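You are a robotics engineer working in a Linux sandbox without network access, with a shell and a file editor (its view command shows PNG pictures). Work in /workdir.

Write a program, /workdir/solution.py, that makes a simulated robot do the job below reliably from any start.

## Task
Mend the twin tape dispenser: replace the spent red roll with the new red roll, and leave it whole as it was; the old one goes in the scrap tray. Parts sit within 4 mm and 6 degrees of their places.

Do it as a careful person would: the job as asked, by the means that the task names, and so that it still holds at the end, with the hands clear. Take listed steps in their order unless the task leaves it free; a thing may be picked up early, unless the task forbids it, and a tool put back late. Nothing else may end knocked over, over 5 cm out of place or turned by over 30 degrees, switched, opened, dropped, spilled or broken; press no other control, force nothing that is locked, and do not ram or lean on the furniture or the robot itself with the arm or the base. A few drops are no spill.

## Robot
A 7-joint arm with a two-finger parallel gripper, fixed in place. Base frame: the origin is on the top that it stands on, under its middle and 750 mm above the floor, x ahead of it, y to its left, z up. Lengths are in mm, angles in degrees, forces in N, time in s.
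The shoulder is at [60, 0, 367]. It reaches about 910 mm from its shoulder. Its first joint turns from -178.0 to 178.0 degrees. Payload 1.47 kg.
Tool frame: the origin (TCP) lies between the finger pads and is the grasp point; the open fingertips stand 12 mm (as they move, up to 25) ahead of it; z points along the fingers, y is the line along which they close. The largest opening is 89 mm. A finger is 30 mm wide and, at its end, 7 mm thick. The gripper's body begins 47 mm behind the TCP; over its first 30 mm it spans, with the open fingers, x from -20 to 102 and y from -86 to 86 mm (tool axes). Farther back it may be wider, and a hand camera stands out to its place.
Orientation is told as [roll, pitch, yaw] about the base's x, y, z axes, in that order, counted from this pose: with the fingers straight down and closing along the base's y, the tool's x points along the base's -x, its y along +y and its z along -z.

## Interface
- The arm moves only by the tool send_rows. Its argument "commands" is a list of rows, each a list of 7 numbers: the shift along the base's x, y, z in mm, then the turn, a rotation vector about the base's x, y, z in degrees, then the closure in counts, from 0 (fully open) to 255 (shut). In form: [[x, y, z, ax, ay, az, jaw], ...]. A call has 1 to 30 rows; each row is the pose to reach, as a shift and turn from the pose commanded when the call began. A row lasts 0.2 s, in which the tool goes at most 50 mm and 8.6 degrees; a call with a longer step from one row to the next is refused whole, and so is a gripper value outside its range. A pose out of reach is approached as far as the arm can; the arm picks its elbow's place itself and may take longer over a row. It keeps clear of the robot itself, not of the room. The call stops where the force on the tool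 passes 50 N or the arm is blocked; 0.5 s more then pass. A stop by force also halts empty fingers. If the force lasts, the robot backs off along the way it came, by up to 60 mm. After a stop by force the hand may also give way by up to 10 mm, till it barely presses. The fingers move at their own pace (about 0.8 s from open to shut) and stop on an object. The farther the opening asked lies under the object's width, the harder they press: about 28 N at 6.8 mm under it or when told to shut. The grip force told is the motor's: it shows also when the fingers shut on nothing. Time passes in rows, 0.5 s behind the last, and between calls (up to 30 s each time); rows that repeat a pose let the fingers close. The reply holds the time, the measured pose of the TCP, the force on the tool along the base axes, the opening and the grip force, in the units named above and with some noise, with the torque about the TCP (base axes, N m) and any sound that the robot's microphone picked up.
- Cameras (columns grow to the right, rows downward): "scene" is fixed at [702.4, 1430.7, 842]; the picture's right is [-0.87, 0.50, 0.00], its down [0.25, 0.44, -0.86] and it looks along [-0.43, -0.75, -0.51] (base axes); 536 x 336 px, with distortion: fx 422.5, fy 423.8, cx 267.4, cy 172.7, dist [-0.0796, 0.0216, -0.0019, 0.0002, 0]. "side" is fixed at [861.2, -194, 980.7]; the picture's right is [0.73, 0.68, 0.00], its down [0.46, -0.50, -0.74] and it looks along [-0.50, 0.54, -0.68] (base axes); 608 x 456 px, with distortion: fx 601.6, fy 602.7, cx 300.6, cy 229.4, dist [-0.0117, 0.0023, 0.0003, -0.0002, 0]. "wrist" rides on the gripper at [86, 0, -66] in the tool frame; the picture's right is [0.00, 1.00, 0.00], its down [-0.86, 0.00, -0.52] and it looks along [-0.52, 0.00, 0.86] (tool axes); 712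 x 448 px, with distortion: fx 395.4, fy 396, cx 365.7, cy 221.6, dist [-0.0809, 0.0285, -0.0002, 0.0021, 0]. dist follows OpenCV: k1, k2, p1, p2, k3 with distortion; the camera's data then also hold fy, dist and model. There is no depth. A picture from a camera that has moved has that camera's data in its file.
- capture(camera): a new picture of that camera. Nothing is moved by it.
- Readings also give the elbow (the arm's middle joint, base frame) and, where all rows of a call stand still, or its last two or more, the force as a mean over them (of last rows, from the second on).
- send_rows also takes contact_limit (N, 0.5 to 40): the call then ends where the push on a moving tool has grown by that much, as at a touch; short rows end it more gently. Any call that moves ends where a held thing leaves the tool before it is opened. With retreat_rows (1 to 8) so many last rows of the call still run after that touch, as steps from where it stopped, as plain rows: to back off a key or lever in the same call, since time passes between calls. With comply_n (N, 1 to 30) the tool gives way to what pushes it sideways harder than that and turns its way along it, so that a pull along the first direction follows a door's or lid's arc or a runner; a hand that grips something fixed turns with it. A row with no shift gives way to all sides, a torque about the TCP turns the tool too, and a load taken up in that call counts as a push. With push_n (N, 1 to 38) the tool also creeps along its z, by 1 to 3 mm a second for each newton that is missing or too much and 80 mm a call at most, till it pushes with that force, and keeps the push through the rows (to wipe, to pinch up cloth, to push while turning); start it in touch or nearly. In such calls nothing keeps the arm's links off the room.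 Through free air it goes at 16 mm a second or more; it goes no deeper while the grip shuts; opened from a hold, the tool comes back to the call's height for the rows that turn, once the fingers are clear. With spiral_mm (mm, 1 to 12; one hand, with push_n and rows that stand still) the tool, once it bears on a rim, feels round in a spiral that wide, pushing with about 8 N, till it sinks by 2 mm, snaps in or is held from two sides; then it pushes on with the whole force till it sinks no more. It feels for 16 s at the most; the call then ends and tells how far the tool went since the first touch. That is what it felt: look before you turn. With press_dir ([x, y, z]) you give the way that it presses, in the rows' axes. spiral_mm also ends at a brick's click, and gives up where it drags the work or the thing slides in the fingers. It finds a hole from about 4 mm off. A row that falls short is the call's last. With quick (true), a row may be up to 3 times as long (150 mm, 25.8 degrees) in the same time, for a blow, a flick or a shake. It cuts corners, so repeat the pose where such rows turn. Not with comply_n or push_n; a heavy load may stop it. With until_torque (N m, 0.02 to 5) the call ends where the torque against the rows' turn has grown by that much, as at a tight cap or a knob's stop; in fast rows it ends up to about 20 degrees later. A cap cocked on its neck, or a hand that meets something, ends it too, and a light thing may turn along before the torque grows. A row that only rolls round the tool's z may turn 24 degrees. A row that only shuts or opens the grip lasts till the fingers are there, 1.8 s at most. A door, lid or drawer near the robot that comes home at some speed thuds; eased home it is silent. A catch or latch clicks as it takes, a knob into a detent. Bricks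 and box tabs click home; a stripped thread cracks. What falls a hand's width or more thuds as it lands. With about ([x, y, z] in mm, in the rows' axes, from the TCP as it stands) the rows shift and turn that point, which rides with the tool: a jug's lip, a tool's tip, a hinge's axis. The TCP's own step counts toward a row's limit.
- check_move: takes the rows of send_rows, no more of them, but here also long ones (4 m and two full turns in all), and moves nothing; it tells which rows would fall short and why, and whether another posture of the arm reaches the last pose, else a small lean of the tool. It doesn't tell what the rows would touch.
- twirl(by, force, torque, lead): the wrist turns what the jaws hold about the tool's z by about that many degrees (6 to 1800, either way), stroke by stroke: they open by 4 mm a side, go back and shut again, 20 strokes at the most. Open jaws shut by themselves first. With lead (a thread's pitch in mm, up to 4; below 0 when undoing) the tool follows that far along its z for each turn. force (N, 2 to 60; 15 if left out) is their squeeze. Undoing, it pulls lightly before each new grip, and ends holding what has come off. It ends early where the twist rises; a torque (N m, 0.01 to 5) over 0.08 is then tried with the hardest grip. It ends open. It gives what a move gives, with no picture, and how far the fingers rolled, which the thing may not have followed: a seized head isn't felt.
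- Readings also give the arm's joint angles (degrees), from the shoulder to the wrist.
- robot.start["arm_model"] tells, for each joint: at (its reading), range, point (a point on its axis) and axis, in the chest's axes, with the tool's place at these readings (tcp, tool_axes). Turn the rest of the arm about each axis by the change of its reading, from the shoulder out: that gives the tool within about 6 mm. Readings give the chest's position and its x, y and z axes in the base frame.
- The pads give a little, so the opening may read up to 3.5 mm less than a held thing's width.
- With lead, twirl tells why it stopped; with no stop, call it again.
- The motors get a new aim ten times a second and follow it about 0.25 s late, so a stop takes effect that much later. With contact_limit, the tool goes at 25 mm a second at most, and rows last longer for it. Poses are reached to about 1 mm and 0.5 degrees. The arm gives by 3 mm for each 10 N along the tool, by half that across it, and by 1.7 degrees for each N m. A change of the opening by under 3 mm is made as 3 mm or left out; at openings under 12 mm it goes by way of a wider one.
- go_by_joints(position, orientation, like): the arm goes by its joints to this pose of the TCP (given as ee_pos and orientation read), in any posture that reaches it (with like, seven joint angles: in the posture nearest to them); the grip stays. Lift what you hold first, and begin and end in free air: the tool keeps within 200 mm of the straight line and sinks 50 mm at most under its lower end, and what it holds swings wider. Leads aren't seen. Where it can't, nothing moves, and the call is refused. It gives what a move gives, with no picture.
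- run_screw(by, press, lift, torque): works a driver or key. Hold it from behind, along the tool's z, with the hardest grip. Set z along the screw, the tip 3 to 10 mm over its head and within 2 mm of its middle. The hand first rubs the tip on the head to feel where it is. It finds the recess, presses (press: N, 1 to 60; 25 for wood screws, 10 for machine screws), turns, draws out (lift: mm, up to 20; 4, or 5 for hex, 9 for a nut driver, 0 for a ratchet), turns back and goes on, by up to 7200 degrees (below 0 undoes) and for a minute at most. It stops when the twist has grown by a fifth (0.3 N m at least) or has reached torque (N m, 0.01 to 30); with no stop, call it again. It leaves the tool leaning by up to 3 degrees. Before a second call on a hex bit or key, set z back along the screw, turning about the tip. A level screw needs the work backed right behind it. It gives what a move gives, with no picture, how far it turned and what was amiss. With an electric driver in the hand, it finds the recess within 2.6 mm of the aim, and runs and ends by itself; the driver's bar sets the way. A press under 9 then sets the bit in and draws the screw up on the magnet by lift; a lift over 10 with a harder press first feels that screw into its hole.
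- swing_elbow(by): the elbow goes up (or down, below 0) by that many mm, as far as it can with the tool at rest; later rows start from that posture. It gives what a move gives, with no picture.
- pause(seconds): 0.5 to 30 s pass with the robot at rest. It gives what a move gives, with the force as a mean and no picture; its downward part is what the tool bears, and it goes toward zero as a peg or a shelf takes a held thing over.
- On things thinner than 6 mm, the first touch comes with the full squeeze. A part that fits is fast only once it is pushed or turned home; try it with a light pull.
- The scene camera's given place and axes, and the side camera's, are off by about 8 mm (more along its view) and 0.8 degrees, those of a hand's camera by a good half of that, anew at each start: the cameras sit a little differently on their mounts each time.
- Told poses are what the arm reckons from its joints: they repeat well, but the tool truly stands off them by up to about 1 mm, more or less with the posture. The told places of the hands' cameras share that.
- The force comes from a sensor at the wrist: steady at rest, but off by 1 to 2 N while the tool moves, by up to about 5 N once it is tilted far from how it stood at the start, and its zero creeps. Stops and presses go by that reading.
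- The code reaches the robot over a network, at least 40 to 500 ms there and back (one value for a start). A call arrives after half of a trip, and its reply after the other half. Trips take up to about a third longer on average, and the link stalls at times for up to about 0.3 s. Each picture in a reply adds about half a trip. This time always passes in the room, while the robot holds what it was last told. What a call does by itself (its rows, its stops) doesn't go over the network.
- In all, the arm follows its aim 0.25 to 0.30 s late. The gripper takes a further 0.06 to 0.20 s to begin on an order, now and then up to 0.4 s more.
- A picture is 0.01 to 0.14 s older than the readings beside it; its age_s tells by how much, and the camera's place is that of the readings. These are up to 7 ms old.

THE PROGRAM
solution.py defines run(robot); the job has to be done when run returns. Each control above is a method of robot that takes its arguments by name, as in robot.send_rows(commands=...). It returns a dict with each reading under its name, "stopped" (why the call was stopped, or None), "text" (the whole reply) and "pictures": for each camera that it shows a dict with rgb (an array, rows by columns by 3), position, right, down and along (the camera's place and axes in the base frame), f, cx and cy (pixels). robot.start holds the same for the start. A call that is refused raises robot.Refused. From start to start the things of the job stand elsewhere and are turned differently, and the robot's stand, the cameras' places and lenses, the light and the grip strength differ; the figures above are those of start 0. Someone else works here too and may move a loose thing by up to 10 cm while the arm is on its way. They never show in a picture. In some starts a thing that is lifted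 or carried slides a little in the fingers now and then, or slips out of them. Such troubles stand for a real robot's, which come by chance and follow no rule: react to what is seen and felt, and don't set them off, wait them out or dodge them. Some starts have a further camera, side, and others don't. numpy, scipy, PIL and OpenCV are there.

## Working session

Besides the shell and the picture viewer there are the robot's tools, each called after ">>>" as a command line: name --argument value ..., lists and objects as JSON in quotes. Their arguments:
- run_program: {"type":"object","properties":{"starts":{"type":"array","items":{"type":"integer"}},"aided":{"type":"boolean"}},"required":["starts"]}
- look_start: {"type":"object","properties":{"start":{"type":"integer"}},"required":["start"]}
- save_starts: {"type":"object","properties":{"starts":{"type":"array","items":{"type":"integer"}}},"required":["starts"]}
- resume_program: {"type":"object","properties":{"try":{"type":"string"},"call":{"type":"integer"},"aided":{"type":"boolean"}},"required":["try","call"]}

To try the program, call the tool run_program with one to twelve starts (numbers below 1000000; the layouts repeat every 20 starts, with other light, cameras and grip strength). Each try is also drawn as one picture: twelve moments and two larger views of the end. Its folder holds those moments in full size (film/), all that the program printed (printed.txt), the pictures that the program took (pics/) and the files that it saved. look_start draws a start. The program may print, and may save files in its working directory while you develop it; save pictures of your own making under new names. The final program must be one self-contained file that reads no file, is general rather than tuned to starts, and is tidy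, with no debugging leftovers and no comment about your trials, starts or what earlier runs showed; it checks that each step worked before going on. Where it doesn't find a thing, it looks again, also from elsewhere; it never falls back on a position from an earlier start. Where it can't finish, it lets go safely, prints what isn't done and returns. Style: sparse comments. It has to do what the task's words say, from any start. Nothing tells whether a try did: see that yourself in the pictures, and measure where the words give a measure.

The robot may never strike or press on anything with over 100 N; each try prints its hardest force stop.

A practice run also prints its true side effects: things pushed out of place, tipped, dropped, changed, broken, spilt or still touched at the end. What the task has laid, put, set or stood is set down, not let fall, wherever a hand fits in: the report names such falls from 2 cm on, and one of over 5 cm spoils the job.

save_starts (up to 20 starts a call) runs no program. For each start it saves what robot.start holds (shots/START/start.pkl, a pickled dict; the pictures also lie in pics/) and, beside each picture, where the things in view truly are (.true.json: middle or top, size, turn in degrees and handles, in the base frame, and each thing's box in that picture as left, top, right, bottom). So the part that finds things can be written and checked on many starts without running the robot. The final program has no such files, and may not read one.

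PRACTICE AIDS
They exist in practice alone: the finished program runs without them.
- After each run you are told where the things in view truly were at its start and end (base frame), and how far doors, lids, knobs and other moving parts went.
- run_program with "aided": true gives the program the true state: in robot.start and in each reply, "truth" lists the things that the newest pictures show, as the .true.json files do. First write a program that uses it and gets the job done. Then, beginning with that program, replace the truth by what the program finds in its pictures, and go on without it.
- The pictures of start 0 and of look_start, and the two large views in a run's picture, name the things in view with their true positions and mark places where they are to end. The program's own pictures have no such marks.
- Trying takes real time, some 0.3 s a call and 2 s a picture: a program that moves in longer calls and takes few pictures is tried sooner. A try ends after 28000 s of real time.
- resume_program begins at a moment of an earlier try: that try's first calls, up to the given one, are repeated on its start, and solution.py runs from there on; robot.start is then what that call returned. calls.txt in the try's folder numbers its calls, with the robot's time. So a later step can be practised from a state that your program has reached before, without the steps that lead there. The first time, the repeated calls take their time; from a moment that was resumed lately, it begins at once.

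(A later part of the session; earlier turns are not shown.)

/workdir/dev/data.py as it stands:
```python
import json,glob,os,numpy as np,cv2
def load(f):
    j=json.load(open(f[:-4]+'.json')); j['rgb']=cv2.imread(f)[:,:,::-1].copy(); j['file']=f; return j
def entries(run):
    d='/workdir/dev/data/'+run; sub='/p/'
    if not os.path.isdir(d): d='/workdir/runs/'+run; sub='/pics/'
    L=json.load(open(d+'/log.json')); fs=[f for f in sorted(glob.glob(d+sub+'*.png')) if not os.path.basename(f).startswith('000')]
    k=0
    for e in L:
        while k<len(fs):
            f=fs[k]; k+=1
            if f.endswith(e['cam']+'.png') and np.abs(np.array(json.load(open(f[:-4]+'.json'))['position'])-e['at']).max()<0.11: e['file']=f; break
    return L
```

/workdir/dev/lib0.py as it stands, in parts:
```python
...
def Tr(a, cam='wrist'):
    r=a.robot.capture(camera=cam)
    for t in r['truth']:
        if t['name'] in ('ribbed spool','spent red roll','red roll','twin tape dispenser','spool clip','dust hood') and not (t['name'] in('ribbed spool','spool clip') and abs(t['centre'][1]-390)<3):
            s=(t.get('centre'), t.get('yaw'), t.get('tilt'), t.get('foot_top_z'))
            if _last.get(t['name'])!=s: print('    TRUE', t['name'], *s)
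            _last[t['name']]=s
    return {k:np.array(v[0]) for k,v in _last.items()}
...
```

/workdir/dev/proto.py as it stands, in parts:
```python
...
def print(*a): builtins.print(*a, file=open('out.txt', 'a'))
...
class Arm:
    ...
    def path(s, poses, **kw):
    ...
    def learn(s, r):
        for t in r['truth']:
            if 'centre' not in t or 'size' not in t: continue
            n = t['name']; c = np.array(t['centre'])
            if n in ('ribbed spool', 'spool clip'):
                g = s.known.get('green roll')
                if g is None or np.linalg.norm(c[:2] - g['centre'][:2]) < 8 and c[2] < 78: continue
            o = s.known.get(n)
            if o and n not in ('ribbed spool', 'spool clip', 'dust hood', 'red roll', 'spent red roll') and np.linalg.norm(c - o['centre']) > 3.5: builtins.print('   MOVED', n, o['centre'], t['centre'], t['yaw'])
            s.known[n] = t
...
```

View /tmp/m1.png

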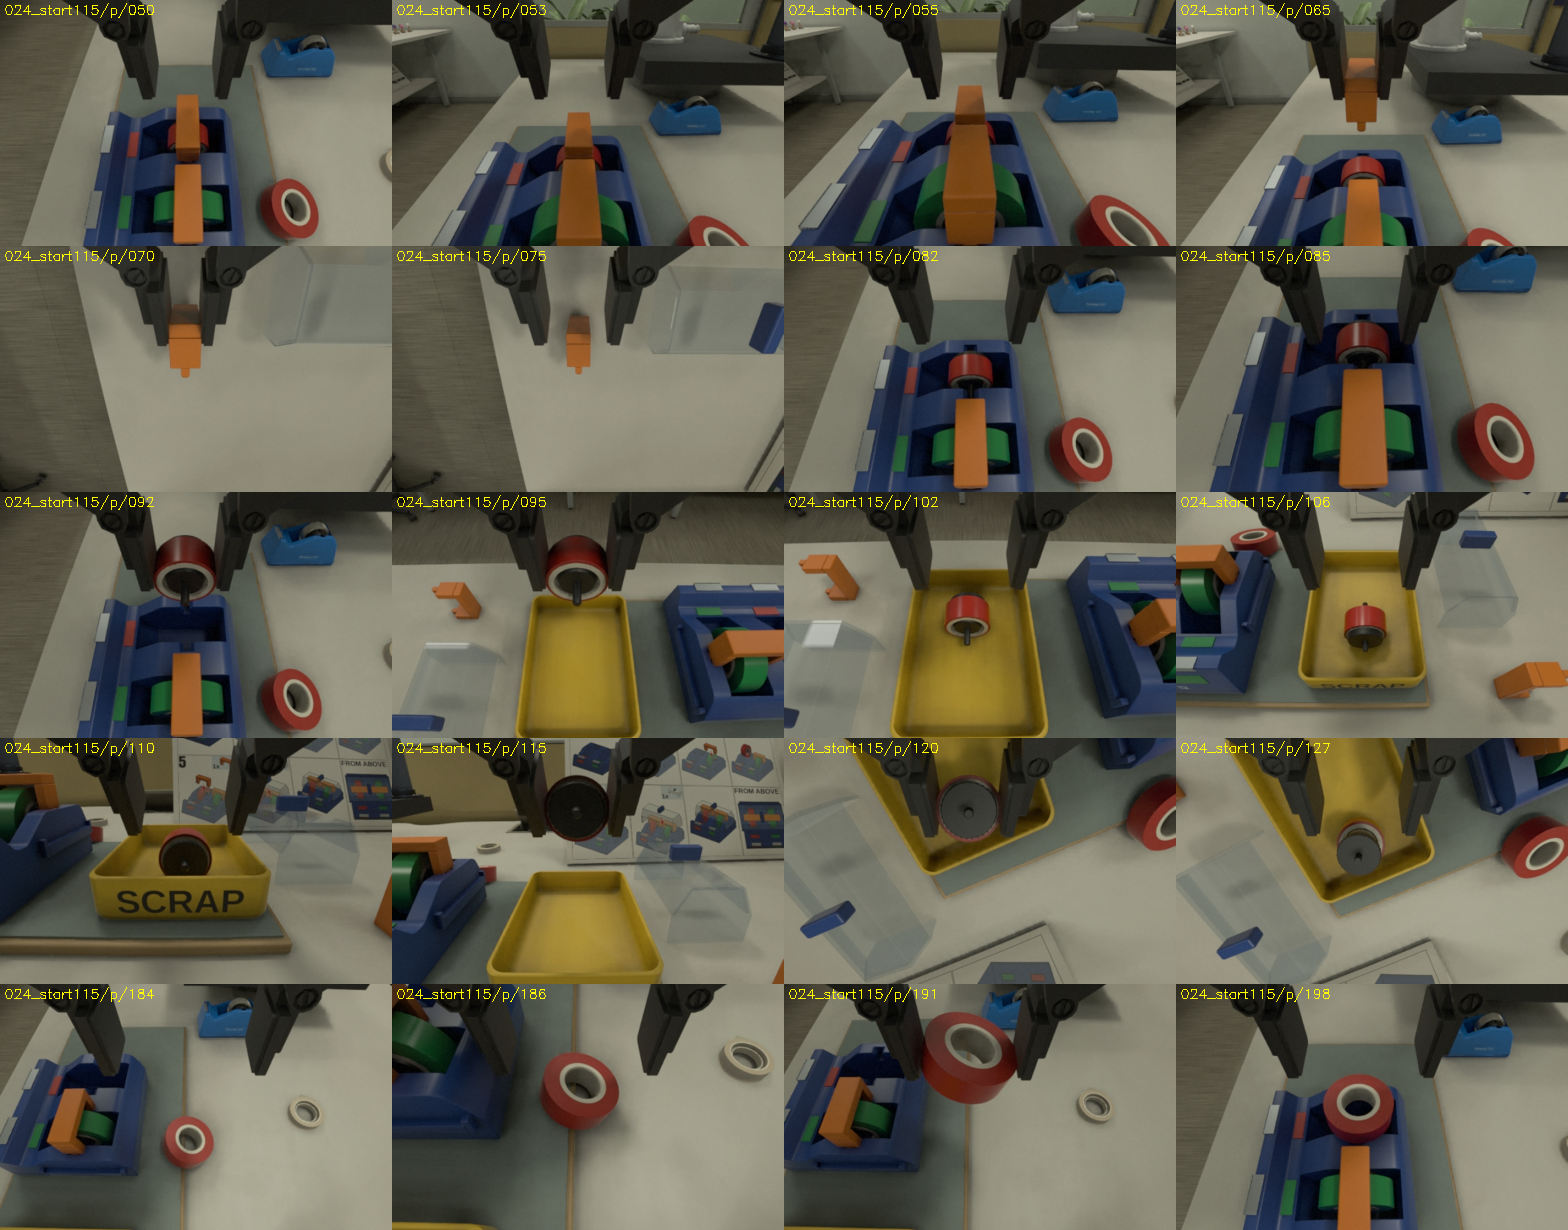

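View /tmp/m.png

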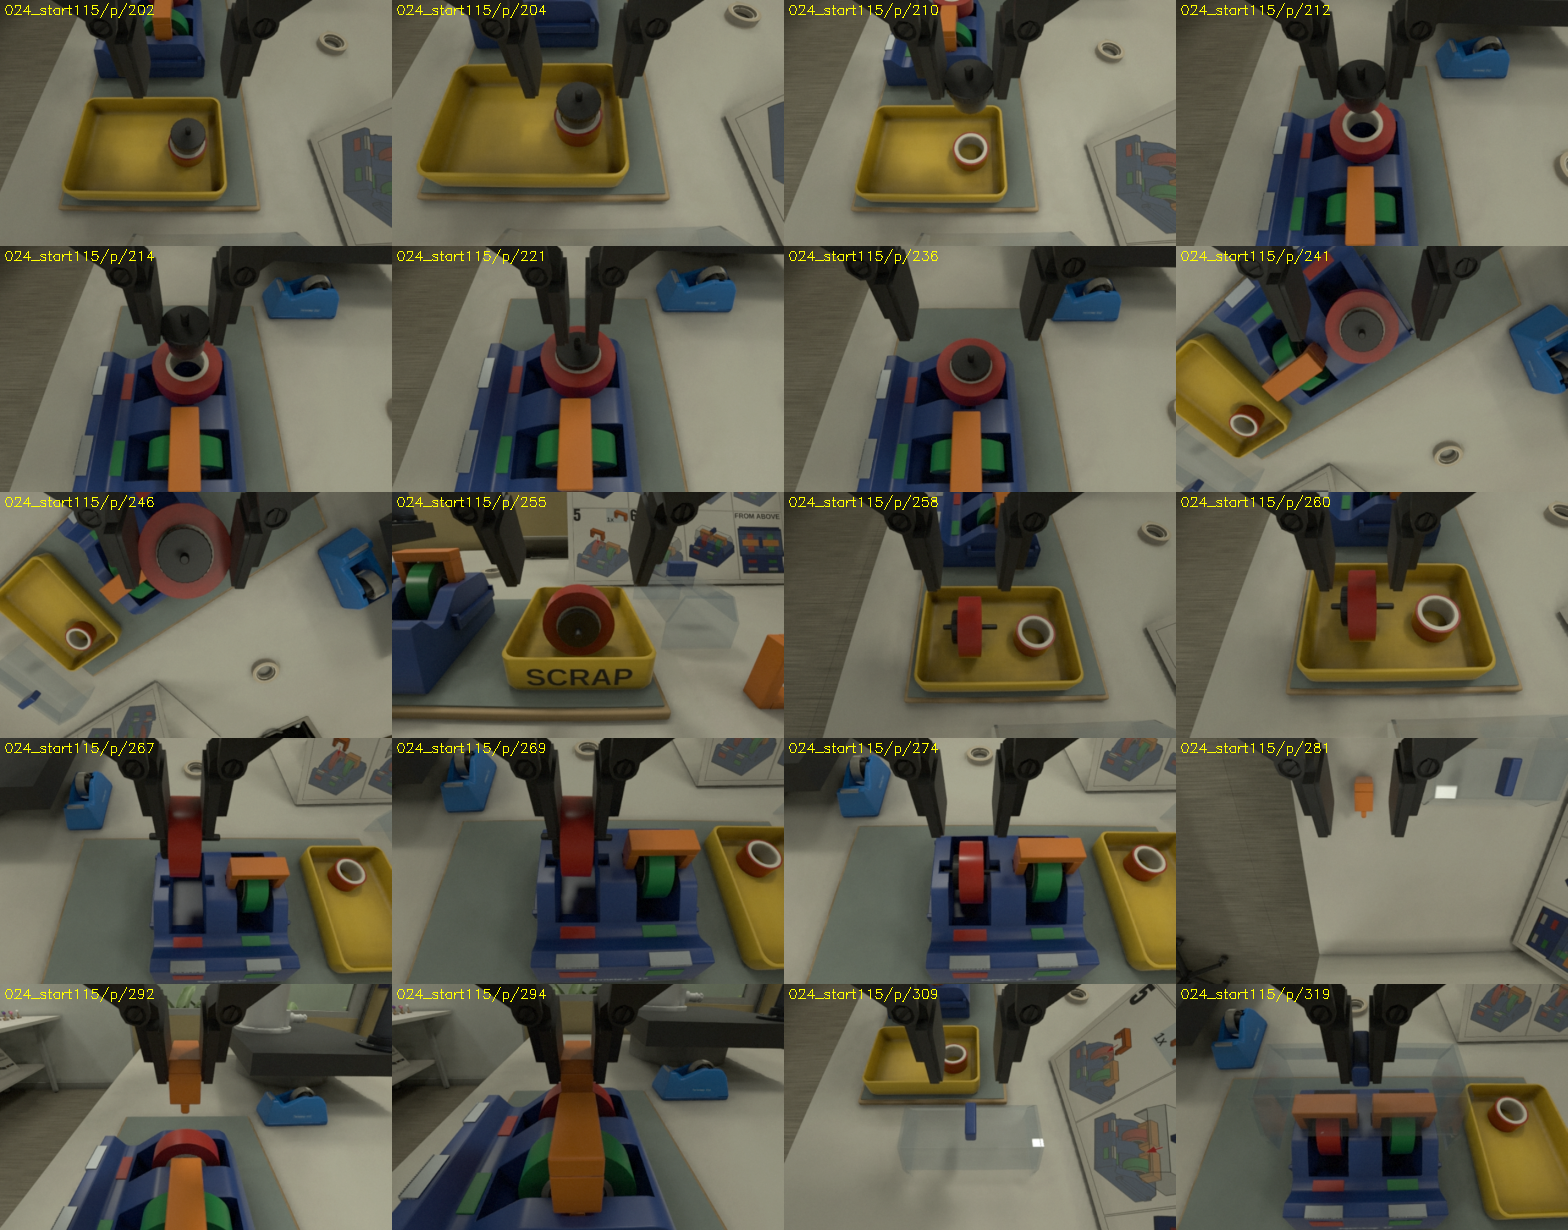

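```bash
cd /workdir && cat > /tmp/c.py <<'E'
import sys; sys.path.insert(0,'dev')
from data import *
import glob
def white(rgb):
    p=cv2.blur(rgb,(5,5))[::4,::4].reshape(-1,3).astype(float); v=p.sum(1)
    lo,hi=np.percentile(v,[70,95]); return np.median(p[(v>lo)&(v<hi)],0)
for r in sorted(glob.glob('dev/data/024*')):
    L=entries(r.split('/')[-1]); print(r[-9:],[ (e['tag'],white(load(e['file'])['rgb']).round().astype(int).tolist()) for e in L if e['tag'] in('over0','over2','cal2','hood low','clip far','old stands','new far')])
for s in range(20):
    print(s,[white(load(f'shots/{s}/pics/000_{c}.png')['rgb']).round().astype(int).tolist() for c in ('wrist','scene','side')],end=' | ')
ims=[cv2.resize(cv2.imread(f'shots/{s}/pics/000_wrist.png')[::-1,::-1],(310,195),interpolation=cv2.INTER_AREA) for s in range(20)]
cv2.imwrite('/tmp/m.png',np.vstack([np.hstack(ims[i:i+5]) for i in range(0,20,5)]))
E
python3 /tmp/c.py
```

```text
24_start0 [('over0', [156, 144, 119]), ('over2', [154, 141, 117]), ('cal2', [140, 126, 105]), ('hood low', [140, 128, 106]), ('clip far', [138, 126, 106]), ('old stands', [123, 110, 90]), ('new far', [133, 121, 100])]
_start103 [('over0', [182, 173, 150]), ('over2', [171, 162, 141]), ('cal2', [166, 158, 137]), ('hood low', [155, 147, 127]), ('clip far', [162, 154, 134]), ('old stands', [159, 148, 127]), ('new far', [156, 148, 129])]
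_start108 [('over0', [152, 142, 114]), ('over2', [153, 143, 114]), ('cal2', [157, 144, 116]), ('hood low', [141, 131, 105]), ('clip far', [163, 153, 122]), ('old stands', [128, 116, 92]), ('new far', [154, 144, 115])]
_start113 [('over0', [173, 158, 130]), ('over2', [145, 133, 106]), ('cal2', [148, 135, 108]), ('hood low', [174, 160, 130]), ('clip far', [139, 126, 102]), ('old stands', [159, 145, 115]), ('new far', [139, 128, 103])]
_start115 [('over0', [130, 127, 107]), ('over2', [130, 126, 106]), ('cal2', [122, 119, 100]), ('hood low', [125, 122, 103]), ('clip far', [110, 108, 91]), ('old stands', [113, 110, 93]), ('new far', [148, 146, 122])]
4_start16 [('over0', [163, 153, 127]), ('over2', [161, 152, 125]), ('cal2', [139, 130, 106]), ('hood low', [144, 137, 111]), ('clip far', [139, 131, 107]), ('old stands', [143, 133, 109]), ('new far', [145, 137, 112])]
0 [[101, 89, 69], [130, 121, 101], [133, 124, 105]] | 1 [[132, 121, 95], [144, 138, 112], [135, 131, 106]] | 2 [[157, 142, 116], [146, 134, 111], [103, 99, 84]] | 3 [[182, 171, 142], [159, 153, 130], [151, 137, 110]] | 4 [[144, 135, 122], [143, 135, 118], [138, 134, 114]] | 5 [[133, 130, 113], [109, 114, 100], [108, 105, 90]] | 6 [[129, 114, 90], [143, 139, 117], [164, 155, 133]] | 7 [[103, 97, 74], [152, 144, 118], [132, 135, 115]] | 8 [[155, 148, 123], [132, 120, 98], [140, 131, 108]] | 9 [[167, 162, 133], [136, 137, 113], [140, 132, 102]] | 10 [[96, 88, 68], [140, 134, 116], [121, 116, 101]] | 11 [[144, 129, 101], [148, 139, 111], [145, 133, 106]] | 12 [[154, 144, 118], [135, 124, 98], [140, 136, 115]] | 13 [[133, 126, 109], [119, 114, 100], [124, 123, 109]] | 14 [[136, 122, 97], [125, 119, 97], [141, 135, 113]] | 15 [[140, 133, 107], [142, 131, 101], [136, 128, 102]] | 16 [[137, 118, 89], [164, 129, 94], [182,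 142, 104]] | 17 [[110, 96, 72], [198, 184, 161], [145, 154, 142]] | 18 [[91, 85, 63], [119, 111, 90], [135, 125, 101]] | 19 [[106, 95, 71], [136, 127, 106], [141, 129, 103]] | 
```

View /tmp/m.png

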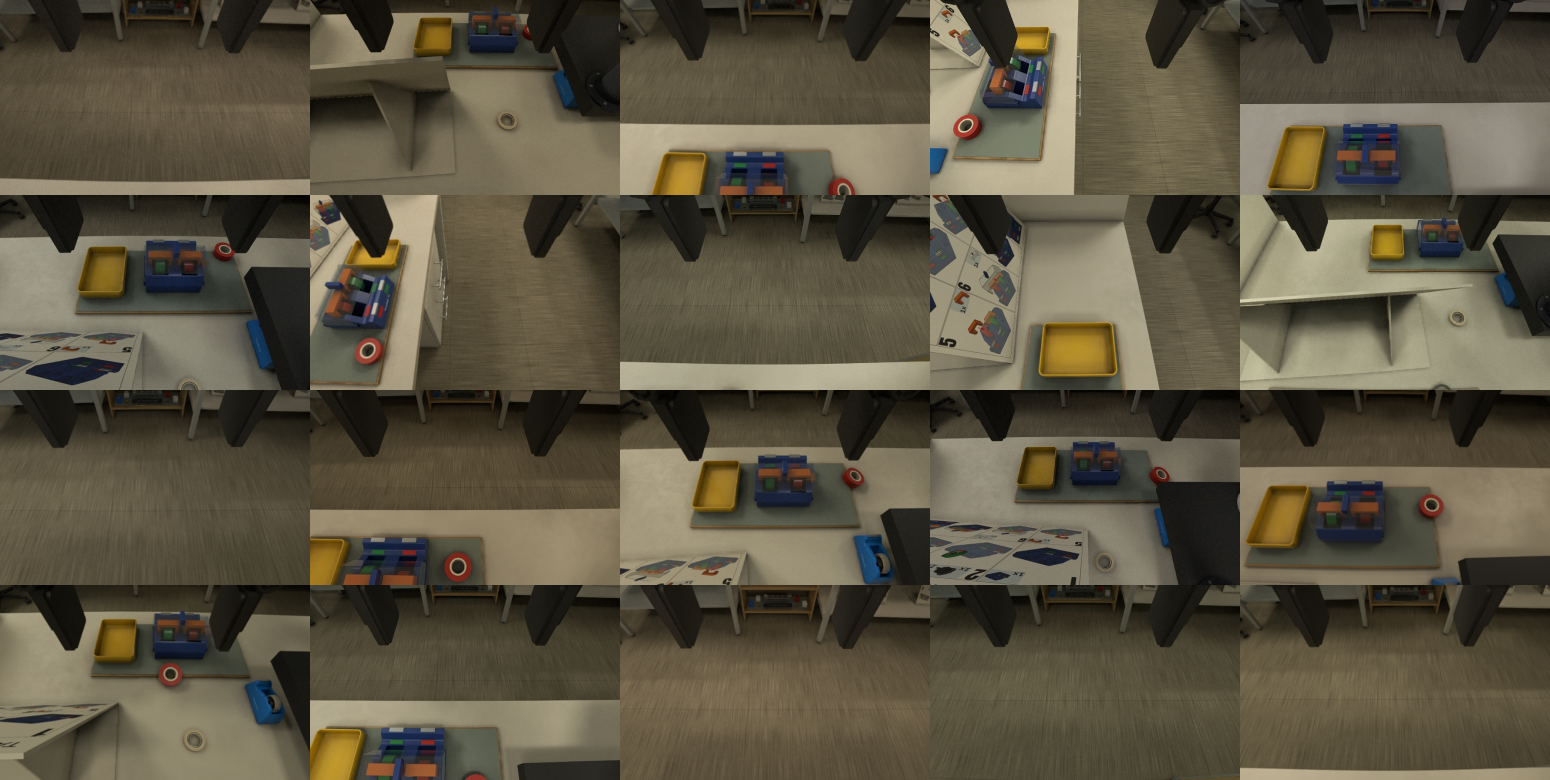

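```bash
mkdir -p /workdir/dev/src && cd /workdir/dev && cat > src/a_head.py <<'E'
"""Replace the spent red roll of the twin tape dispenser.

Bench frame: origin under the dispenser's middle, X along the axles toward the tray, Y to the back.
A hand pose is told by az, the side that its camera is on, and lean (above 0 the camera is on top).
"""
from collections import namedtuple

import cv2
import numpy as np
from scipy.optimize import least_squares
from scipy.spatial.transform import Rotation

X, Y, UP = np.eye(3)
FINGERS_DOWN = np.diag([-1.0, 1.0, -1.0])
FULL_OPENING = 88.9


class Trouble(Exception):
    """A step did not work."""


def turn(vector):
    return Rotation.from_rotvec(np.asarray(vector, float), degrees=True).as_matrix()


def turn_vector(R):
    return Rotation.from_matrix(R).as_rotvec(degrees=True)


def wrap(angle):
    return (angle + 180) % 360 - 180


def unit(v):
    return v / np.maximum(np.linalg.norm(v, axis=-1, keepdims=True), 1e-9)


def bearing(v):
    return np.degrees(np.arctan2(v[1], v[0]))


def elevation(v):
    return np.degrees(np.arcsin(np.clip(v[2], -1, 1)))


def aim(az, lean=0.0):
    return turn(UP * (az - 180)) @ turn(Y * lean) @ FINGERS_DOWN


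def pointing(az, rise):
    """Axes whose z has this bearing and elevation."""
    return turn(UP * az) @ turn(Y * (90 - rise))


def fingertip(opening):
    """How far the fingertips stand ahead of the TCP."""
    return np.interp(opening, [0, 20, 40, 55, 70, 89], [25, 25.3, 24.2, 22.1, 18.5, 12])


E
cat > src/b_shapes.py <<'E'
# ---------------------------------------------------------------- shapes

RED, ORANGE, YELLOW, GREEN, BLUE, BLACK, PLAIN, UNKNOWN = range(8)
Solid = namedtuple("Solid", "colour lo hi round sharp")


def block(colour, x, y, z, sharp=True):
    lo, hi = np.sort(np.array([x, y, z], float), axis=1).T
    return Solid(colour, lo, hi, False, sharp)


def disc(colour, radius, z, sharp=True):
    return block(colour, (-radius, radius), (-radius, radius), z, sharp)._replace(round=True)


def roll_shape(colour, radius):
    return [disc(colour, radius, (-9.5, 9.5)), disc(PLAIN, 16.3, (-9.55, 9.55))]


def lane_marks(colour, x):
    return [block(colour, (x - 13, x + 13), (-38, -29), (46.8, 47)),
            block(PLAIN, (x - 14, x + 14), (-59.2, -50.2), (59.1, 59.3))]


def finger_shape(opening):
    tip, w = fingertip(opening), opening / 2
    tiers = [((-0.5, 9), (-14, 0.5)), ((-0.5, 16), (-34, -14)), ((-3, 40), (-75, -34))]
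    return [block(UNKNOWN, (-16, 16), side * (w + np.array(y)), tip + np.array(z), False)
            for y, z in tiers for side in (-1, 1)]


NEW_ROLL, SPENT_ROLL, GREEN_ROLL = roll_shape(RED, 27), roll_shape(RED, 18.5), roll_shape(GREEN, 27)
SPOOL = [disc(BLACK, 15, (9.5, 13)), disc(BLACK, 12, (-9.5, 9.5)), disc(BLACK, 2.4, (-24, 24))]
CLIP = [block(ORANGE, (-24.5, 24.5), (-9, 9), (9, 17))] + [
    block(ORANGE, side * np.array(x), y, z) for side in (-1, 1)
    for x, y, z in (((15.5, 24.5), (-9, 9), (-10, 9)), ((17.5, 24.5), (-2.5, 2.5), (-17, -10)))]
HOOD = [block(BLUE, (-5, 5), (-15, 15), (21, 35))]
TRAY = [block(YELLOW, (-45, 45), (-65, 65), (-14, -10), False)] + [
    block(YELLOW, x, y, (-14, 14)) for side in (-1, 1)
    for x, y in (((side * 47, side * 50), (-60, 60)), ((-40, 40), (side * 67, side * 70)))]
BODY = [block(BLUE, (-62, 62), y, (10, top), False)
        for y, top in (((-60, -49), 59), ((-49, -26), 46.7), ((-26, -12), 50), ((-12, 62), 63))]
DISPENSER = BODY + lane_marks(RED, -31) + lane_marks(GREEN, 31)


class Thing:
    """A shape at a pose in the base frame."""

    def __init__(self, name, shape, p=None, R=None):
        self.name, self.shape, self.p = name, shape, p
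        self.R = np.eye(3) if R is None else R

    def moved(self, p, R=None):
        return Thing(self.name, self.shape, p, self.R if R is None else R)

    def at(self, x, y, z):
        return self.p + self.R @ [x, y, z]

    @property
    def axis(self):
        return self.R[:, 2]


def pierce(shape, o, d):
    """Where rays (components on the first axis) first meet a shape: distance and solid's index."""
    depth = np.full(np.broadcast(o[0], d[0]).shape, np.inf, np.float32)
    index = np.full(depth.shape, -1)
    d = np.where(np.abs(d) < 1e-6, 1e-6, d)
    for k, solid in enumerate(shape):
        near, far = 0.0, np.inf
        for i in (2,) if solid.round else (0, 1, 2):
            a, b = (solid.lo[i] - o[i]) / d[i], (solid.hi[i] - o[i]) / d[i]
            near, far = np.maximum(near, np.minimum(a, b)), np.minimum(far, np.maximum(a, b))
        if solid.round:
            a, b = d[0] ** 2 + d[1] ** 2, o[0] * d[0] + o[1] * d[1]
            root = np.sqrt(np.maximum(b * b - a * (o[0] ** 2 + o[1] ** 2 - solid.hi[0] ** 2), 0))
            near, far = np.maximum(near, (-b - root) / a), np.minimum(far, (root - b) / a)
        hit = (near < far) & (near < depth)
        depth, index = np.where(hit, near, depth), np.where(hit, k, index)
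    return depth, index


def cast(things, origin, rays):
    """Distance and colour of what rays meet first; the colour is -1 where they meet nothing."""
    depth, colour = np.full(len(rays), np.inf), np.full(len(rays), -1)
    for thing in things:
        d, index = pierce(thing.shape, ((origin - thing.p) @ thing.R)[:, None], (rays @ thing.R).T)
        colour = np.where(d < depth, np.array([s.colour for s in thing.shape])[index], colour)
        depth = np.minimum(depth, d)
    return depth, colour


def outline(solid, eye):
    """Points and tangents along a solid's edges, as seen from a point in its own axes."""
    lo, hi = solid.lo, solid.hi
    lines, points, tangents = [], [], []
    if solid.round:
        r = hi[0]
        angles = np.linspace(0, 2 * np.pi, int(4 * r), endpoint=False)
        ring = np.c_[np.cos(angles), np.sin(angles), 0 * angles]
        points += [ring * r + UP * z for z in (lo[2], hi[2])]
        tangents += [np.cross(UP, ring)] * 2
        spread = np.arccos(min(1, r / max(np.hypot(*eye[:2]), 1e-6)))
        for a in np.radians(bearing(eye)) + np.array([-spread, spread]):
            lines.append((np.array([r * np.cos(a), r * np.sin(a), lo[2]]), 2))
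    else:
        for i in range(3):
            for corner in ((0, 0), (0, 1), (1, 0), (1, 1)):
                lines.append((np.where(np.insert(corner, i, 0), hi, lo), i))
    for start, i in lines:
        length = hi[i] - lo[i] - 3
        if length > 0:
            steps = 1.5 + length * (np.arange(n := int(length / 1.5) + 1) + 0.5) / n
            points.append(start + np.outer(steps, np.eye(3)[i]))
            tangents.append(np.tile(np.eye(3)[i], (n, 1)))
    return np.vstack(points), np.vstack(tangents)


E
cat > src/c_vision.py <<'E'
# ---------------------------------------------------------------- vision

HUES = {RED: (-25, 13, 0.38), ORANGE: (13, 36, 0.42), YELLOW: (36, 62, 0.45),
        GREEN: (95, 175, 0.33), BLUE: (210, 250, 0.3)}


def white_of(rgb):
    """The colour of the brightest large surface, which is the desk."""
    pixels = cv2.blur(rgb, (5, 5))[::4, ::4].reshape(-1, 3).astype(float)
    level = pixels.min(axis=1)
    lo, hi = np.percentile(level, [80, 96])
    return np.median(pixels[(level >= lo) & (level <= hi)], axis=0)


class View:
    """A picture with its colour masks, its camera and, for the hand's camera, the fingers."""

    def __init__(self, picture, white=None, mount=None, fingers=None):
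        own = white_of(picture["rgb"])
        white = own if white is None else white * own.min() / white.min()
        self.rgb = cv2.GaussianBlur((picture["rgb"] / white).astype(np.float32), (0, 0), 0.7)
        hue, saturation, value = cv2.split(cv2.cvtColor(cv2.blur(self.rgb, (2, 2)) * 0 + self.rgb, cv2.COLOR_RGB2HSV))
        hue = np.where(hue > 300, hue - 360, hue)
        self.masks = np.zeros((UNKNOWN + 1,) + hue.shape, np.uint8)
        for colour, (lo, hi, least) in HUES.items():
            self.masks[colour] = (hue >= lo) & (hue < hi) & (saturation > least) & (saturation * value > 0.06)
        self.masks[BLACK] = (value < 0.52) & (saturation * value < 0.085)
        self.size = np.array(hue.shape[::-1])
        self.focal = np.array([picture["f"], picture.get("fy", picture["f"])])
        self.centre = np.array([picture["cx"], picture["cy"]])
        self.dist = np.array(picture.get("dist", np.zeros(5)), float)
        self.told = np.array(picture["position"]), np.array([picture[k] for k in ("right", "down", "along")]).T
        self.mount = np.zeros(6) if mount is None else mount
        self.fingers = [fingers] if fingers else []

    def camera(self, mount=None):
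        mount = self.mount if mount is None else mount
        origin, axes = self.told
        return origin + axes @ mount[:3], axes @ turn(mount[3:])

    def project(self, points, mount=None):
        origin, axes = self.camera(mount)
        q = (np.atleast_2d(points) - origin) @ axes
        x, y = np.clip(q[:, :2] / np.maximum(q[:, 2:], 1e-3), -2, 2).T
        k1, k2, p1, p2, k3 = self.dist
        r = x * x + y * y
        g = 1 + r * (k1 + r * (k2 + r * k3))
        bent = np.c_[x * g + 2 * p1 * x * y + p2 * (r + 2 * x * x), y * g + 2 * p2 * x * y + p1 * (r + 2 * y * y)]
        return np.where(r[:, None] < 2.5, bent * self.focal + self.centre, -1e3)

    def rays(self, pixels):
        flat = cv2.undistortPoints(((pixels - self.centre) / self.focal).reshape(-1, 1, 2), np.eye(3), self.dist)
        return unit(np.c_[flat[:, 0], np.ones(len(flat))]) @ self.camera()[1].T

    def inside(self, pixels, margin=0):
        return ((pixels >= margin) & (pixels <= self.size - 1 - margin)).all(axis=-1)

    def has(self, colour, pixels):
        u, v = np.moveaxis(np.clip(np.rint(pixels), 0, self.size - 1).astype(int), -1, 0)
        return self.masks[colour, v, u].astype(np.float32)

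    def contour(self, thing, others):
        """Visible points of a thing where its colour changes, with the colours behind and ahead."""
        origin = self.camera()[0]
        pieces = [outline(s, (origin - thing.p) @ thing.R) for s in thing.shape if s.sharp]
        local, along = (np.vstack(part) for part in zip(*pieces))
        points = local @ thing.R.T + thing.p
        pixels = self.project(points)
        normal = unit(self.project(points + along @ thing.R.T * 0.2) - pixels) @ [[0, 1], [-1, 0]]
        scene = [thing] + list(others) + self.fingers
        side = {k: cast(scene, origin, self.rays(pixels + normal * k))[1] for k in (-3.5, -0.3, 0.3, 3.5)}
        seen = cast(scene, origin, unit(points - origin))[0] > np.linalg.norm(points - origin, axis=1) - 1
        keep = seen & self.inside(pixels, 6) & (side[-0.3] != side[0.3])
        keep &= (side[-3.5] == side[-0.3]) & (side[3.5] == side[0.3])
        keep &= (side[-0.3] != UNKNOWN) & (side[0.3] != UNKNOWN)
        return local[keep], pixels[keep], normal[keep], side[-0.3][keep], side[0.3][keep]

    def edges(self, thing, others, shift):
        """Match a thing's contour to the picture, after sliding it by up to shift pixels."""
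        local, pixels, normal, behind, ahead = self.contour(thing, others)

        def contrast(at):
            n, a, b = normal[:, None], behind[:, None], ahead[:, None]
            return sum(self.has(a, at - n * k) - self.has(a, at + n * k)
                       + self.has(b, at + n * k) - self.has(b, at - n * k) for k in (1, 2, 3)) / 3

        if len(local) == 0:
            return local, pixels, normal, 0
        if shift:
            offsets = np.mgrid[-shift:shift + 1:2, -shift:shift + 1:2].reshape(2, -1).T
            merit = np.minimum(contrast(pixels[:, None] + offsets), 1).mean(axis=0)
            pixels = pixels + offsets[np.argmax(merit - 0.05 * np.hypot(*offsets.T) / shift)]
        steps = np.arange(-6, 7)
        merit = contrast(pixels[:, None] + normal[:, None] * steps[:, None])
        best = np.argmax(merit - 0.02 * np.abs(steps), axis=1)
        found = merit[np.arange(len(best)), best] > 0.6
        pixels = pixels + normal * steps[best, None]
        steps = np.arange(-3.5, 3.6, 0.5)
        line = (pixels[:, None] + normal[:, None] * steps[:, None]).astype(np.float32)
        profile = cv2.remap(self.rgb, line, None, cv2.INTER_LINEAR, borderMode=cv2.BORDER_REPLICATE)
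        slope = np.einsum("nsc,nc->ns", np.diff(profile, axis=1), profile[:, -1] - profile[:, 0])
        slope = np.maximum(slope - 0.3 * slope.max(axis=1, keepdims=True), 0) + 1e-12
        pixels = pixels + normal * (slope @ (steps[1:] - 0.25) / slope.sum(axis=1))[:, None]
        return local[found], pixels[found], normal[found], len(found)


def fit(thing, views, others, play, shift=0, axes=None, calibrate=False):
    """Fit a thing's edges to pictures; gives the thing and the share of its edges that match.

    play holds how far it may shift along and turn about the axes. With calibrate, the mount that
    the views share is fitted too.
    """
    axes = np.eye(3) if axes is None else axes
    mount = views[0].mount
    scale = np.r_[play, [4, 4, 4, 0.5, 0.5, 0.5] if calibrate else []]
    x = np.r_[np.zeros(6), mount / scale[6:] if calibrate else []]

    def placed(x):
        step = x * scale
        return thing.moved(thing.p + axes @ step[:3], turn(axes @ step[3:6]) @ thing.R)

    def misses(x):
        t, m = placed(x), (x * scale)[6:] if calibrate else None
        return np.concatenate([((view.project(local @ t.R.T + t.p, m) - pixels) * normal).sum(axis=1)
                               for view, (local, pixels, normal, _) in zip(views, matches)])

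    for k, softness in enumerate((3, 2, 1, 0.7, 0.7)):
        matches = [view.edges(placed(x), others, shift if k < 2 else 0) for view in views]
        for _ in range(3):
            weight = 0.35 / np.sqrt(1 + (misses(x) / softness) ** 2) if k or _ else 0.2
            x = least_squares(lambda x: np.r_[misses(x) * weight, x], x, method="lm", max_nfev=60).x
        if calibrate:
            mount[:] = (x * scale)[6:]
    return placed(x), (np.abs(misses(x)) < 1.5).sum() / max(25, sum(m[3] for m in matches))


E
cat > lab.py <<'E'
import sys,glob; sys.path.insert(0,'/workdir/dev')
from data import *
exec(''.join(open(f).read() for f in sorted(glob.glob('/workdir/dev/src/[abc]_*.py'))))
np.set_printoptions(precision=1,suppress=True,linewidth=200)
def tool(ori): return Rotation.from_euler('xyz',ori,degrees=True).as_matrix()@FINGERS_DOWN
class Run:
    def __init__(s,name):
        s.name=name; s.L=entries(name); s.mount=np.zeros(6)
        s.white=np.mean([white_of(load(e['file'])['rgb']) for e in s.L if e['tag'] in('over0','over2')],0)
    def e(s,tag): return [e for e in s.L if e['tag']==tag][-1]
    def has(s,tag): return any(e['tag']==tag for e in s.L)
    def view(s,tag):
        e=s.e(tag); return View(load(e['file']),s.white,s.mount,Thing('fingers',finger_shape(e['width']),np.array(e['pos']),tool(e['ori'])))
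    def truth(s,tag,name,near=None):
        k=s.L.index(s.e(tag))
        for e in s.L[k::-1]:
            c=[t for t in e['truth'] if t['name']==name and 'centre' in t]
            if name in('ribbed spool','spool clip'):
                g=s.truth(tag,'green roll')['centre']; c=[t for t in c if np.hypot(t['centre'][0]-g[0],t['centre'][1]-g[1])>8 or t['centre'][2]>78]
            if c: return c[0]
    def disp(s,tag):
        t=s.truth(tag,'twin tape dispenser'); return Thing('d',DISPENSER,np.r_[t['centre'][:2],0.],turn(UP*t['yaw']))
COL=np.array([(255,0,0),(255,140,0),(255,255,0),(0,255,0),(0,80,255),(255,0,255),(255,255,255),(0,255,255),(0,0,0)])
def draw(v,things,others=(),crop=None,scale=2,masks=False):
    im=np.clip(v.rgb,0,1.3)/1.3; im=(im**0.75*255).astype(np.uint8)
    if masks:
        for c in range(6): im[v.masks[c]>0]=COL[c]
    im=cv2.resize(im,None,fx=scale,fy=scale,interpolation=cv2.INTER_CUBIC)
    for t in things:
        o=[x for x in list(things)+list(others) if x is not t]
        for p in v.contour(t,o)[1]: cv2.circle(im,tuple(np.rint((p+.5)*scale-.5).astype(int)),0 if scale<2 else 1,(0,255,255),-1)
    if crop is not None:
        c=np.rint(v.project(crop[0])[0]*scale).astype(int); w,h=crop[1]; im=np.pad(im,((h,h),(w,w),(0,0)))
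        c=np.clip(c,0,v.size*scale).astype(int); im=im[c[1]+h-h//2:c[1]+h+h//2,c[0]+w-w//2:c[0]+w+w//2]
    return im[::-1,::-1].copy()
def sheet(ims,cols,f='/tmp/m.png'):
    while len(ims)%cols: ims.append(np.zeros_like(ims[0]))
    cv2.imwrite(f,np.vstack([np.hstack(ims[i:i+cols]) for i in range(0,len(ims),cols)])[:,:,::-1])
RUNS=sorted(os.path.basename(r) for r in glob.glob('/workdir/dev/data/024*'))
CAL=['cal0','cal1','cal2','cal3','cal4']
def calib(r,tags=CAL):
    d=r.disp('cal0'); V=[r.view(t) for t in tags]
    t,q=fit(d,V,[],[5,5,0.5,.1,.1,2],24,calibrate=True); return d,t,q,V
E
cat > /tmp/t.py <<'E'
exec(open('/workdir/dev/lab.py').read())
import time
for n in RUNS:
    r=Run(n); t0=time.time(); d,t,q,V=calib(r); print(n,r.mount.round(2).tolist(),(t.p-d.p)@d.R,turn_vector(t.R@d.R.T),round(q,2),round(time.time()-t0,1))
    if n.endswith('115'): sheet([draw(v,[t],crop=(t.at(0,-40,50),(760,380))) for v in V]+[cv2.resize(draw(V[2],[],masks=True,scale=1),(760,380))],2)
E
python3 /tmp/t.py
```

```text
024_start0 [-1.35, -4.72, 3.78, 0.43, 0.11, -0.21] [0.6 0.6 0.2] [ 0.   0.1 -0. ] 0.92 0.8
024_start103 [-3.78, -1.49, 0.81, -0.09, 0.07, -0.36] [-0.2 -0.   0.4] [ 0.1 -0.   0.1] 0.92 0.8
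024_start108 [-2.6, 2.46, -0.42, -0.14, 0.22, 0.6] [-0.3  0.3  0.4] [ 0.1  0.  -0.3] 0.92 0.7
024_start113 [-1.48, 1.49, 3.93, 0.31, 0.51, 0.36] [0.3 0.2 0.3] [0.  0.1 0.2] 0.93 0.7
024_start115 [-3.51, 1.85, -12.96, 0.45, -0.03, 0.23] [0.2 0.7 0.3] [0.  0.1 0.1] 0.93 0.7
024_start16 [0.25, -2.09, -3.92, 0.12, 0.12, 0.0] [0.6 0.6 0.3] [0.  0.1 0.1] 0.92 0.7
```

View /tmp/m.png

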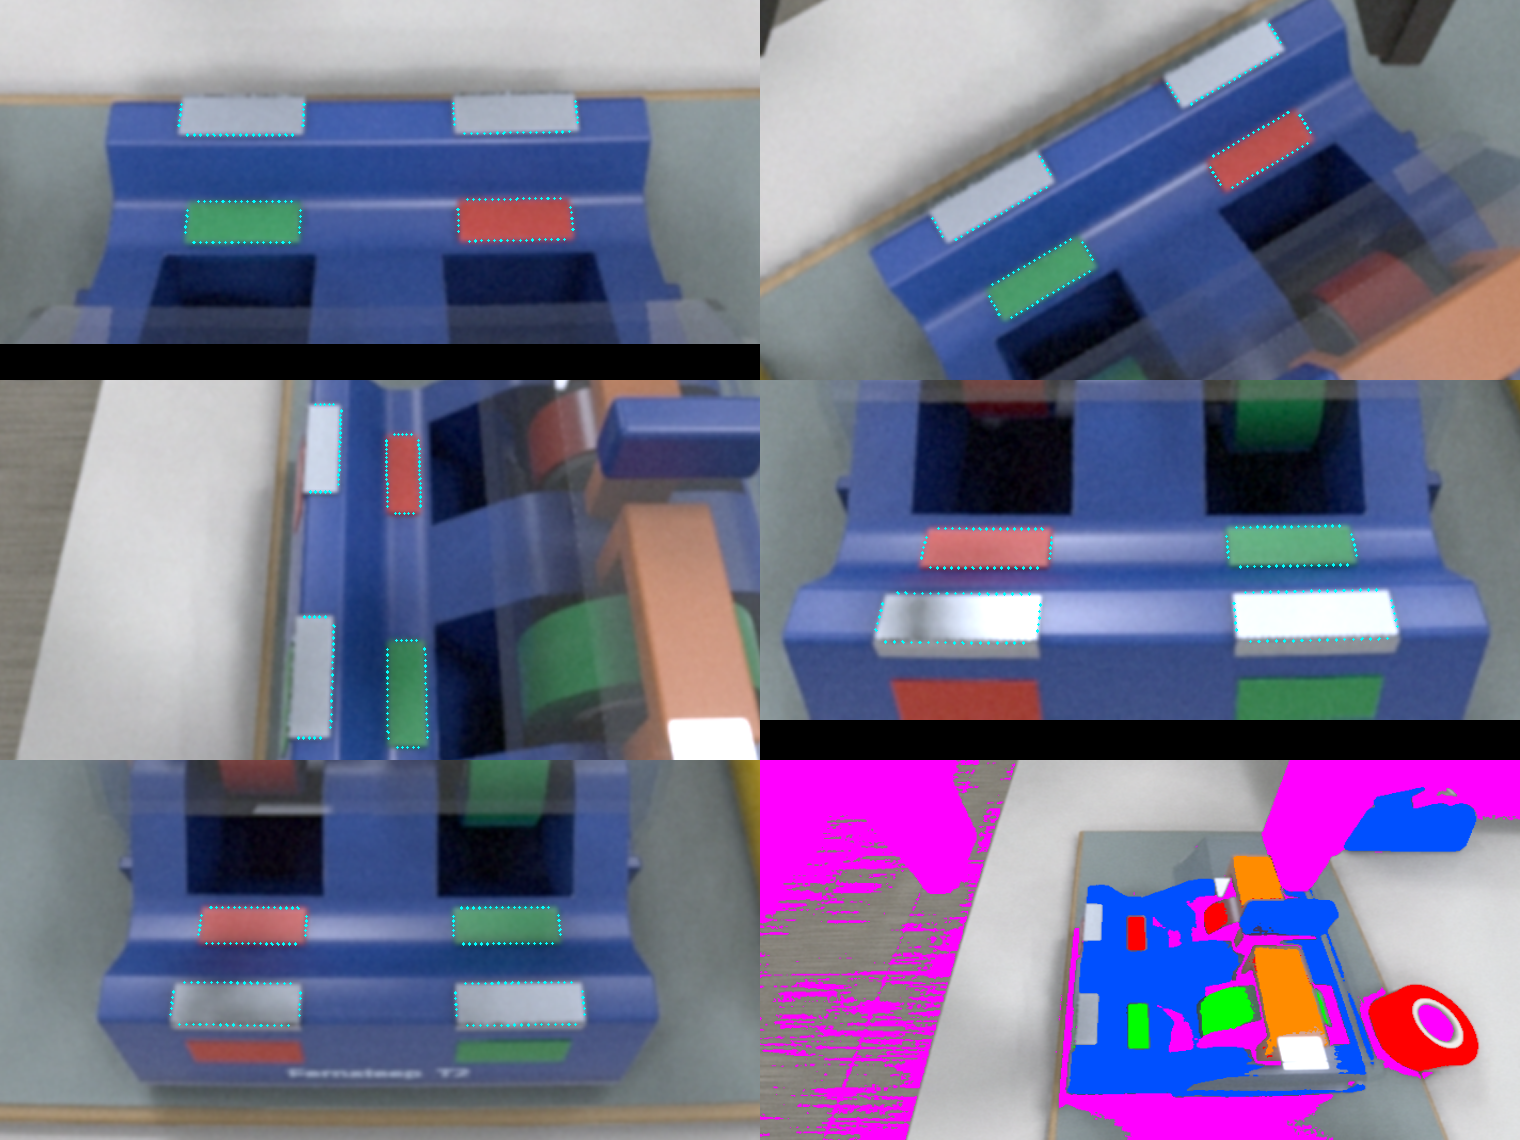

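```bash
cd /workdir/dev && python3 - <<'E'
s=open('src/b_shapes.py').read()
s=s.replace("""            block(PLAIN, (x - 14, x + 14), (-59.2, -50.2), (59.1, 59.3))]""","""            block(PLAIN, (x - 14, x + 14), (-60.5, -50.2), (55.5, 59.3)),
            block(colour, (x - 13, x + 13), (-60.2, -60), (36, 48))]""")
open('src/b_shapes.py','w').write(s)
s=open('src/c_vision.py').read()
s=s.replace("cv2.blur(self.rgb, (2, 2)) * 0 + self.rgb","self.rgb").replace("[4, 4, 4, 0.5, 0.5, 0.5]","[4, 4, 8, 0.5, 0.5, 0.5]")
open('src/c_vision.py','w').write(s)
E
cat >> lab.py <<'E'
def dims(obs,knots,round_=False,calibrate=False,sig=1.5):
    """obs: list of (thing, views, others, play). knots: 3 lists (|x| or radius, y, z)."""
    M=[[v.edges(t,o,0) for v in V] for t,V,o,_ in obs]; n=[len(k) for k in knots]; N=sum(n); per=12 if calibrate else 6
    def warp(P,d):
        dx,dy,dz=np.split(d,np.cumsum(n)[:2]); Q=P.copy()
        if round_:
            r=np.hypot(P[:,0],P[:,1]); Q[:,:2]*=(1+np.interp(r,knots[0],dx)/r)[:,None]
        else:
            Q[:,0]+=np.sign(P[:,0])*np.interp(abs(P[:,0]),knots[0],dx)
            Q[:,1]+=np.interp(P[:,1],knots[1],dy) if min(knots[1])<0 else np.sign(P[:,1])*np.interp(abs(P[:,1]),knots[1],dy)
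        Q[:,2]+=np.interp(P[:,2],knots[2],dz); return Q
    def res(x):
        out=[x[:N]/sig]
        for k,((t,V,o,play),Ms) in enumerate(zip(obs,M)):
            s=x[N+per*k:N+per*k+per]; R=turn(s[3:6])@t.R; p=t.p+s[:3]; out.append(s[:6]/play)
            m=V[0].mount+s[6:] if calibrate else None
            if calibrate: out.append(m/[4,4,8,.5,.5,.5])
            for v,(l,px,nn,_) in zip(V,Ms):
                if len(l): out.append(((v.project(warp(l,x[:N])@R.T+p,m)-px)*nn).sum(1)*0.7)
        return np.concatenate(out)
    s=least_squares(res,np.zeros(N+per*len(obs)),loss='soft_l1',f_scale=0.7,max_nfev=15)
    print('rms before/after',np.abs(res(s.x*0)).mean().round(3),np.abs(s.fun).mean().round(3))
    for k,d in zip(knots,np.split(s.x[:N],np.cumsum(n)[:2])): print('  ',[ (a,round(a+b,2)) for a,b in zip(k,d.tolist())])
    return s.x[N:].reshape(len(obs),-1)
E
cat > /tmp/t.py <<'E'
exec(open('/workdir/dev/lab.py').read())
obs=[];ims=[]
for n in RUNS:
    r=Run(n); d,t,q,V=calib(r); obs.append((t.moved(np.r_[t.p[:2],0],turn(UP*bearing(t.R[:,0]))),V,[],np.array([5,5,.01,.01,.01,2]))); print(n,q,r.mount.round(2).tolist(),(t.p-d.p)@d.R)
    v=V[4]; f=v.fingers[0]
    im=draw(v,[],scale=3)[::-1,::-1].copy()
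    for sd in(-1,1):
        for x in (-15,15):
            for y in (0,7):
                for z in (12,-8):
                    p=v.project(f.at(x,sd*(44.45+y),z))[0]; cv2.circle(im,tuple(np.rint((p+.5)*3-.5).astype(int)),2,(255,0,0) if z==12 else (0,255,0),-1)
    row=[]
    for sd in(1,-1):
        c=np.rint(v.project(f.at(0,sd*48,5))[0]*3).astype(int); row.append(np.pad(im,((200,200),(200,200),(0,0)))[c[1]+20:c[1]+380,c[0]+75:c[0]+325][::-1,::-1])
    ims.append(np.hstack(row))
x=dims(obs,[[17,18,44,45],[-60.5,-60.2,-50.2,-38,-29],[36,46.8,47,48,55.5,59.3]],calibrate=True)
print(x.round(2))
sheet(ims,3)
E
python3 /tmp/t.py
```

```text
024_start0 0.84 [-1.25, -5.04, 3.78, 0.34, 0.07, -0.21] [0.6 0.6 0.1]
024_start103 0.8567002323780015 [-3.77, -2.18, 0.51, -0.3, 0.05, -0.32] [-0.2  0.   0.2]
024_start108 0.8661417322834646 [-2.49, 1.98, -0.65, -0.28, 0.18, 0.6] [-0.3  0.3  0.2]
024_start113 0.8602825745682888 [-1.25, 0.92, 3.7, 0.14, 0.43, 0.37] [0.3 0.3 0.2]
024_start115 0.8325088339222615 [-3.39, 0.87, -13.18, 0.15, -0.06, 0.21] [0.2 0.7 0.3]
024_start16 0.8227206946454414 [0.32, -2.79, -4.06, -0.09, 0.09, 0.01] [0.6 0.6 0.2]
rms before/after 0.37 0.155
   [(17, 17.02), (18, 17.93), (44, 44.07), (45, 45.1)]
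   [(-60.5, -59.42), (-60.2, -61.87), (-50.2, -50.36), (-38, -37.86), (-29, -28.89)]
   [(36, 24.5), (46.8, 47.0), (47, 47.0), (48, 49.77), (55.5, 53.77), (59.3, 58.96)]
[[ 0.1 -0.  -0.   0.  -0.  -0.   0.1  0.4 -0.1  0.1 -0.  -0. ]
 [-0.1 -0.1 -0.  -0.  -0.   0.1  0.2 -0.4 -0.  -0.1 -0.1 -0.1]
 [-0.  -0.1  0.   0.   0.  -0.  -0.1 -0.3 -0.1 -0.1  0.   0. ]
 [ 0.1 -0.  -0.   0.  -0.  -0.  -0.2  0.1 -0.1  0.   0.1  0. ]
 [ 0.1 -0.   0.   0.  -0.  -0.  -0.   0.1 -0.2  0.  -0.   0. ]
 [ 0.1 -0.1  0.   0.   0.   0.   0.2  0.1 -0.   0.1 -0.1 -0. ]]
```

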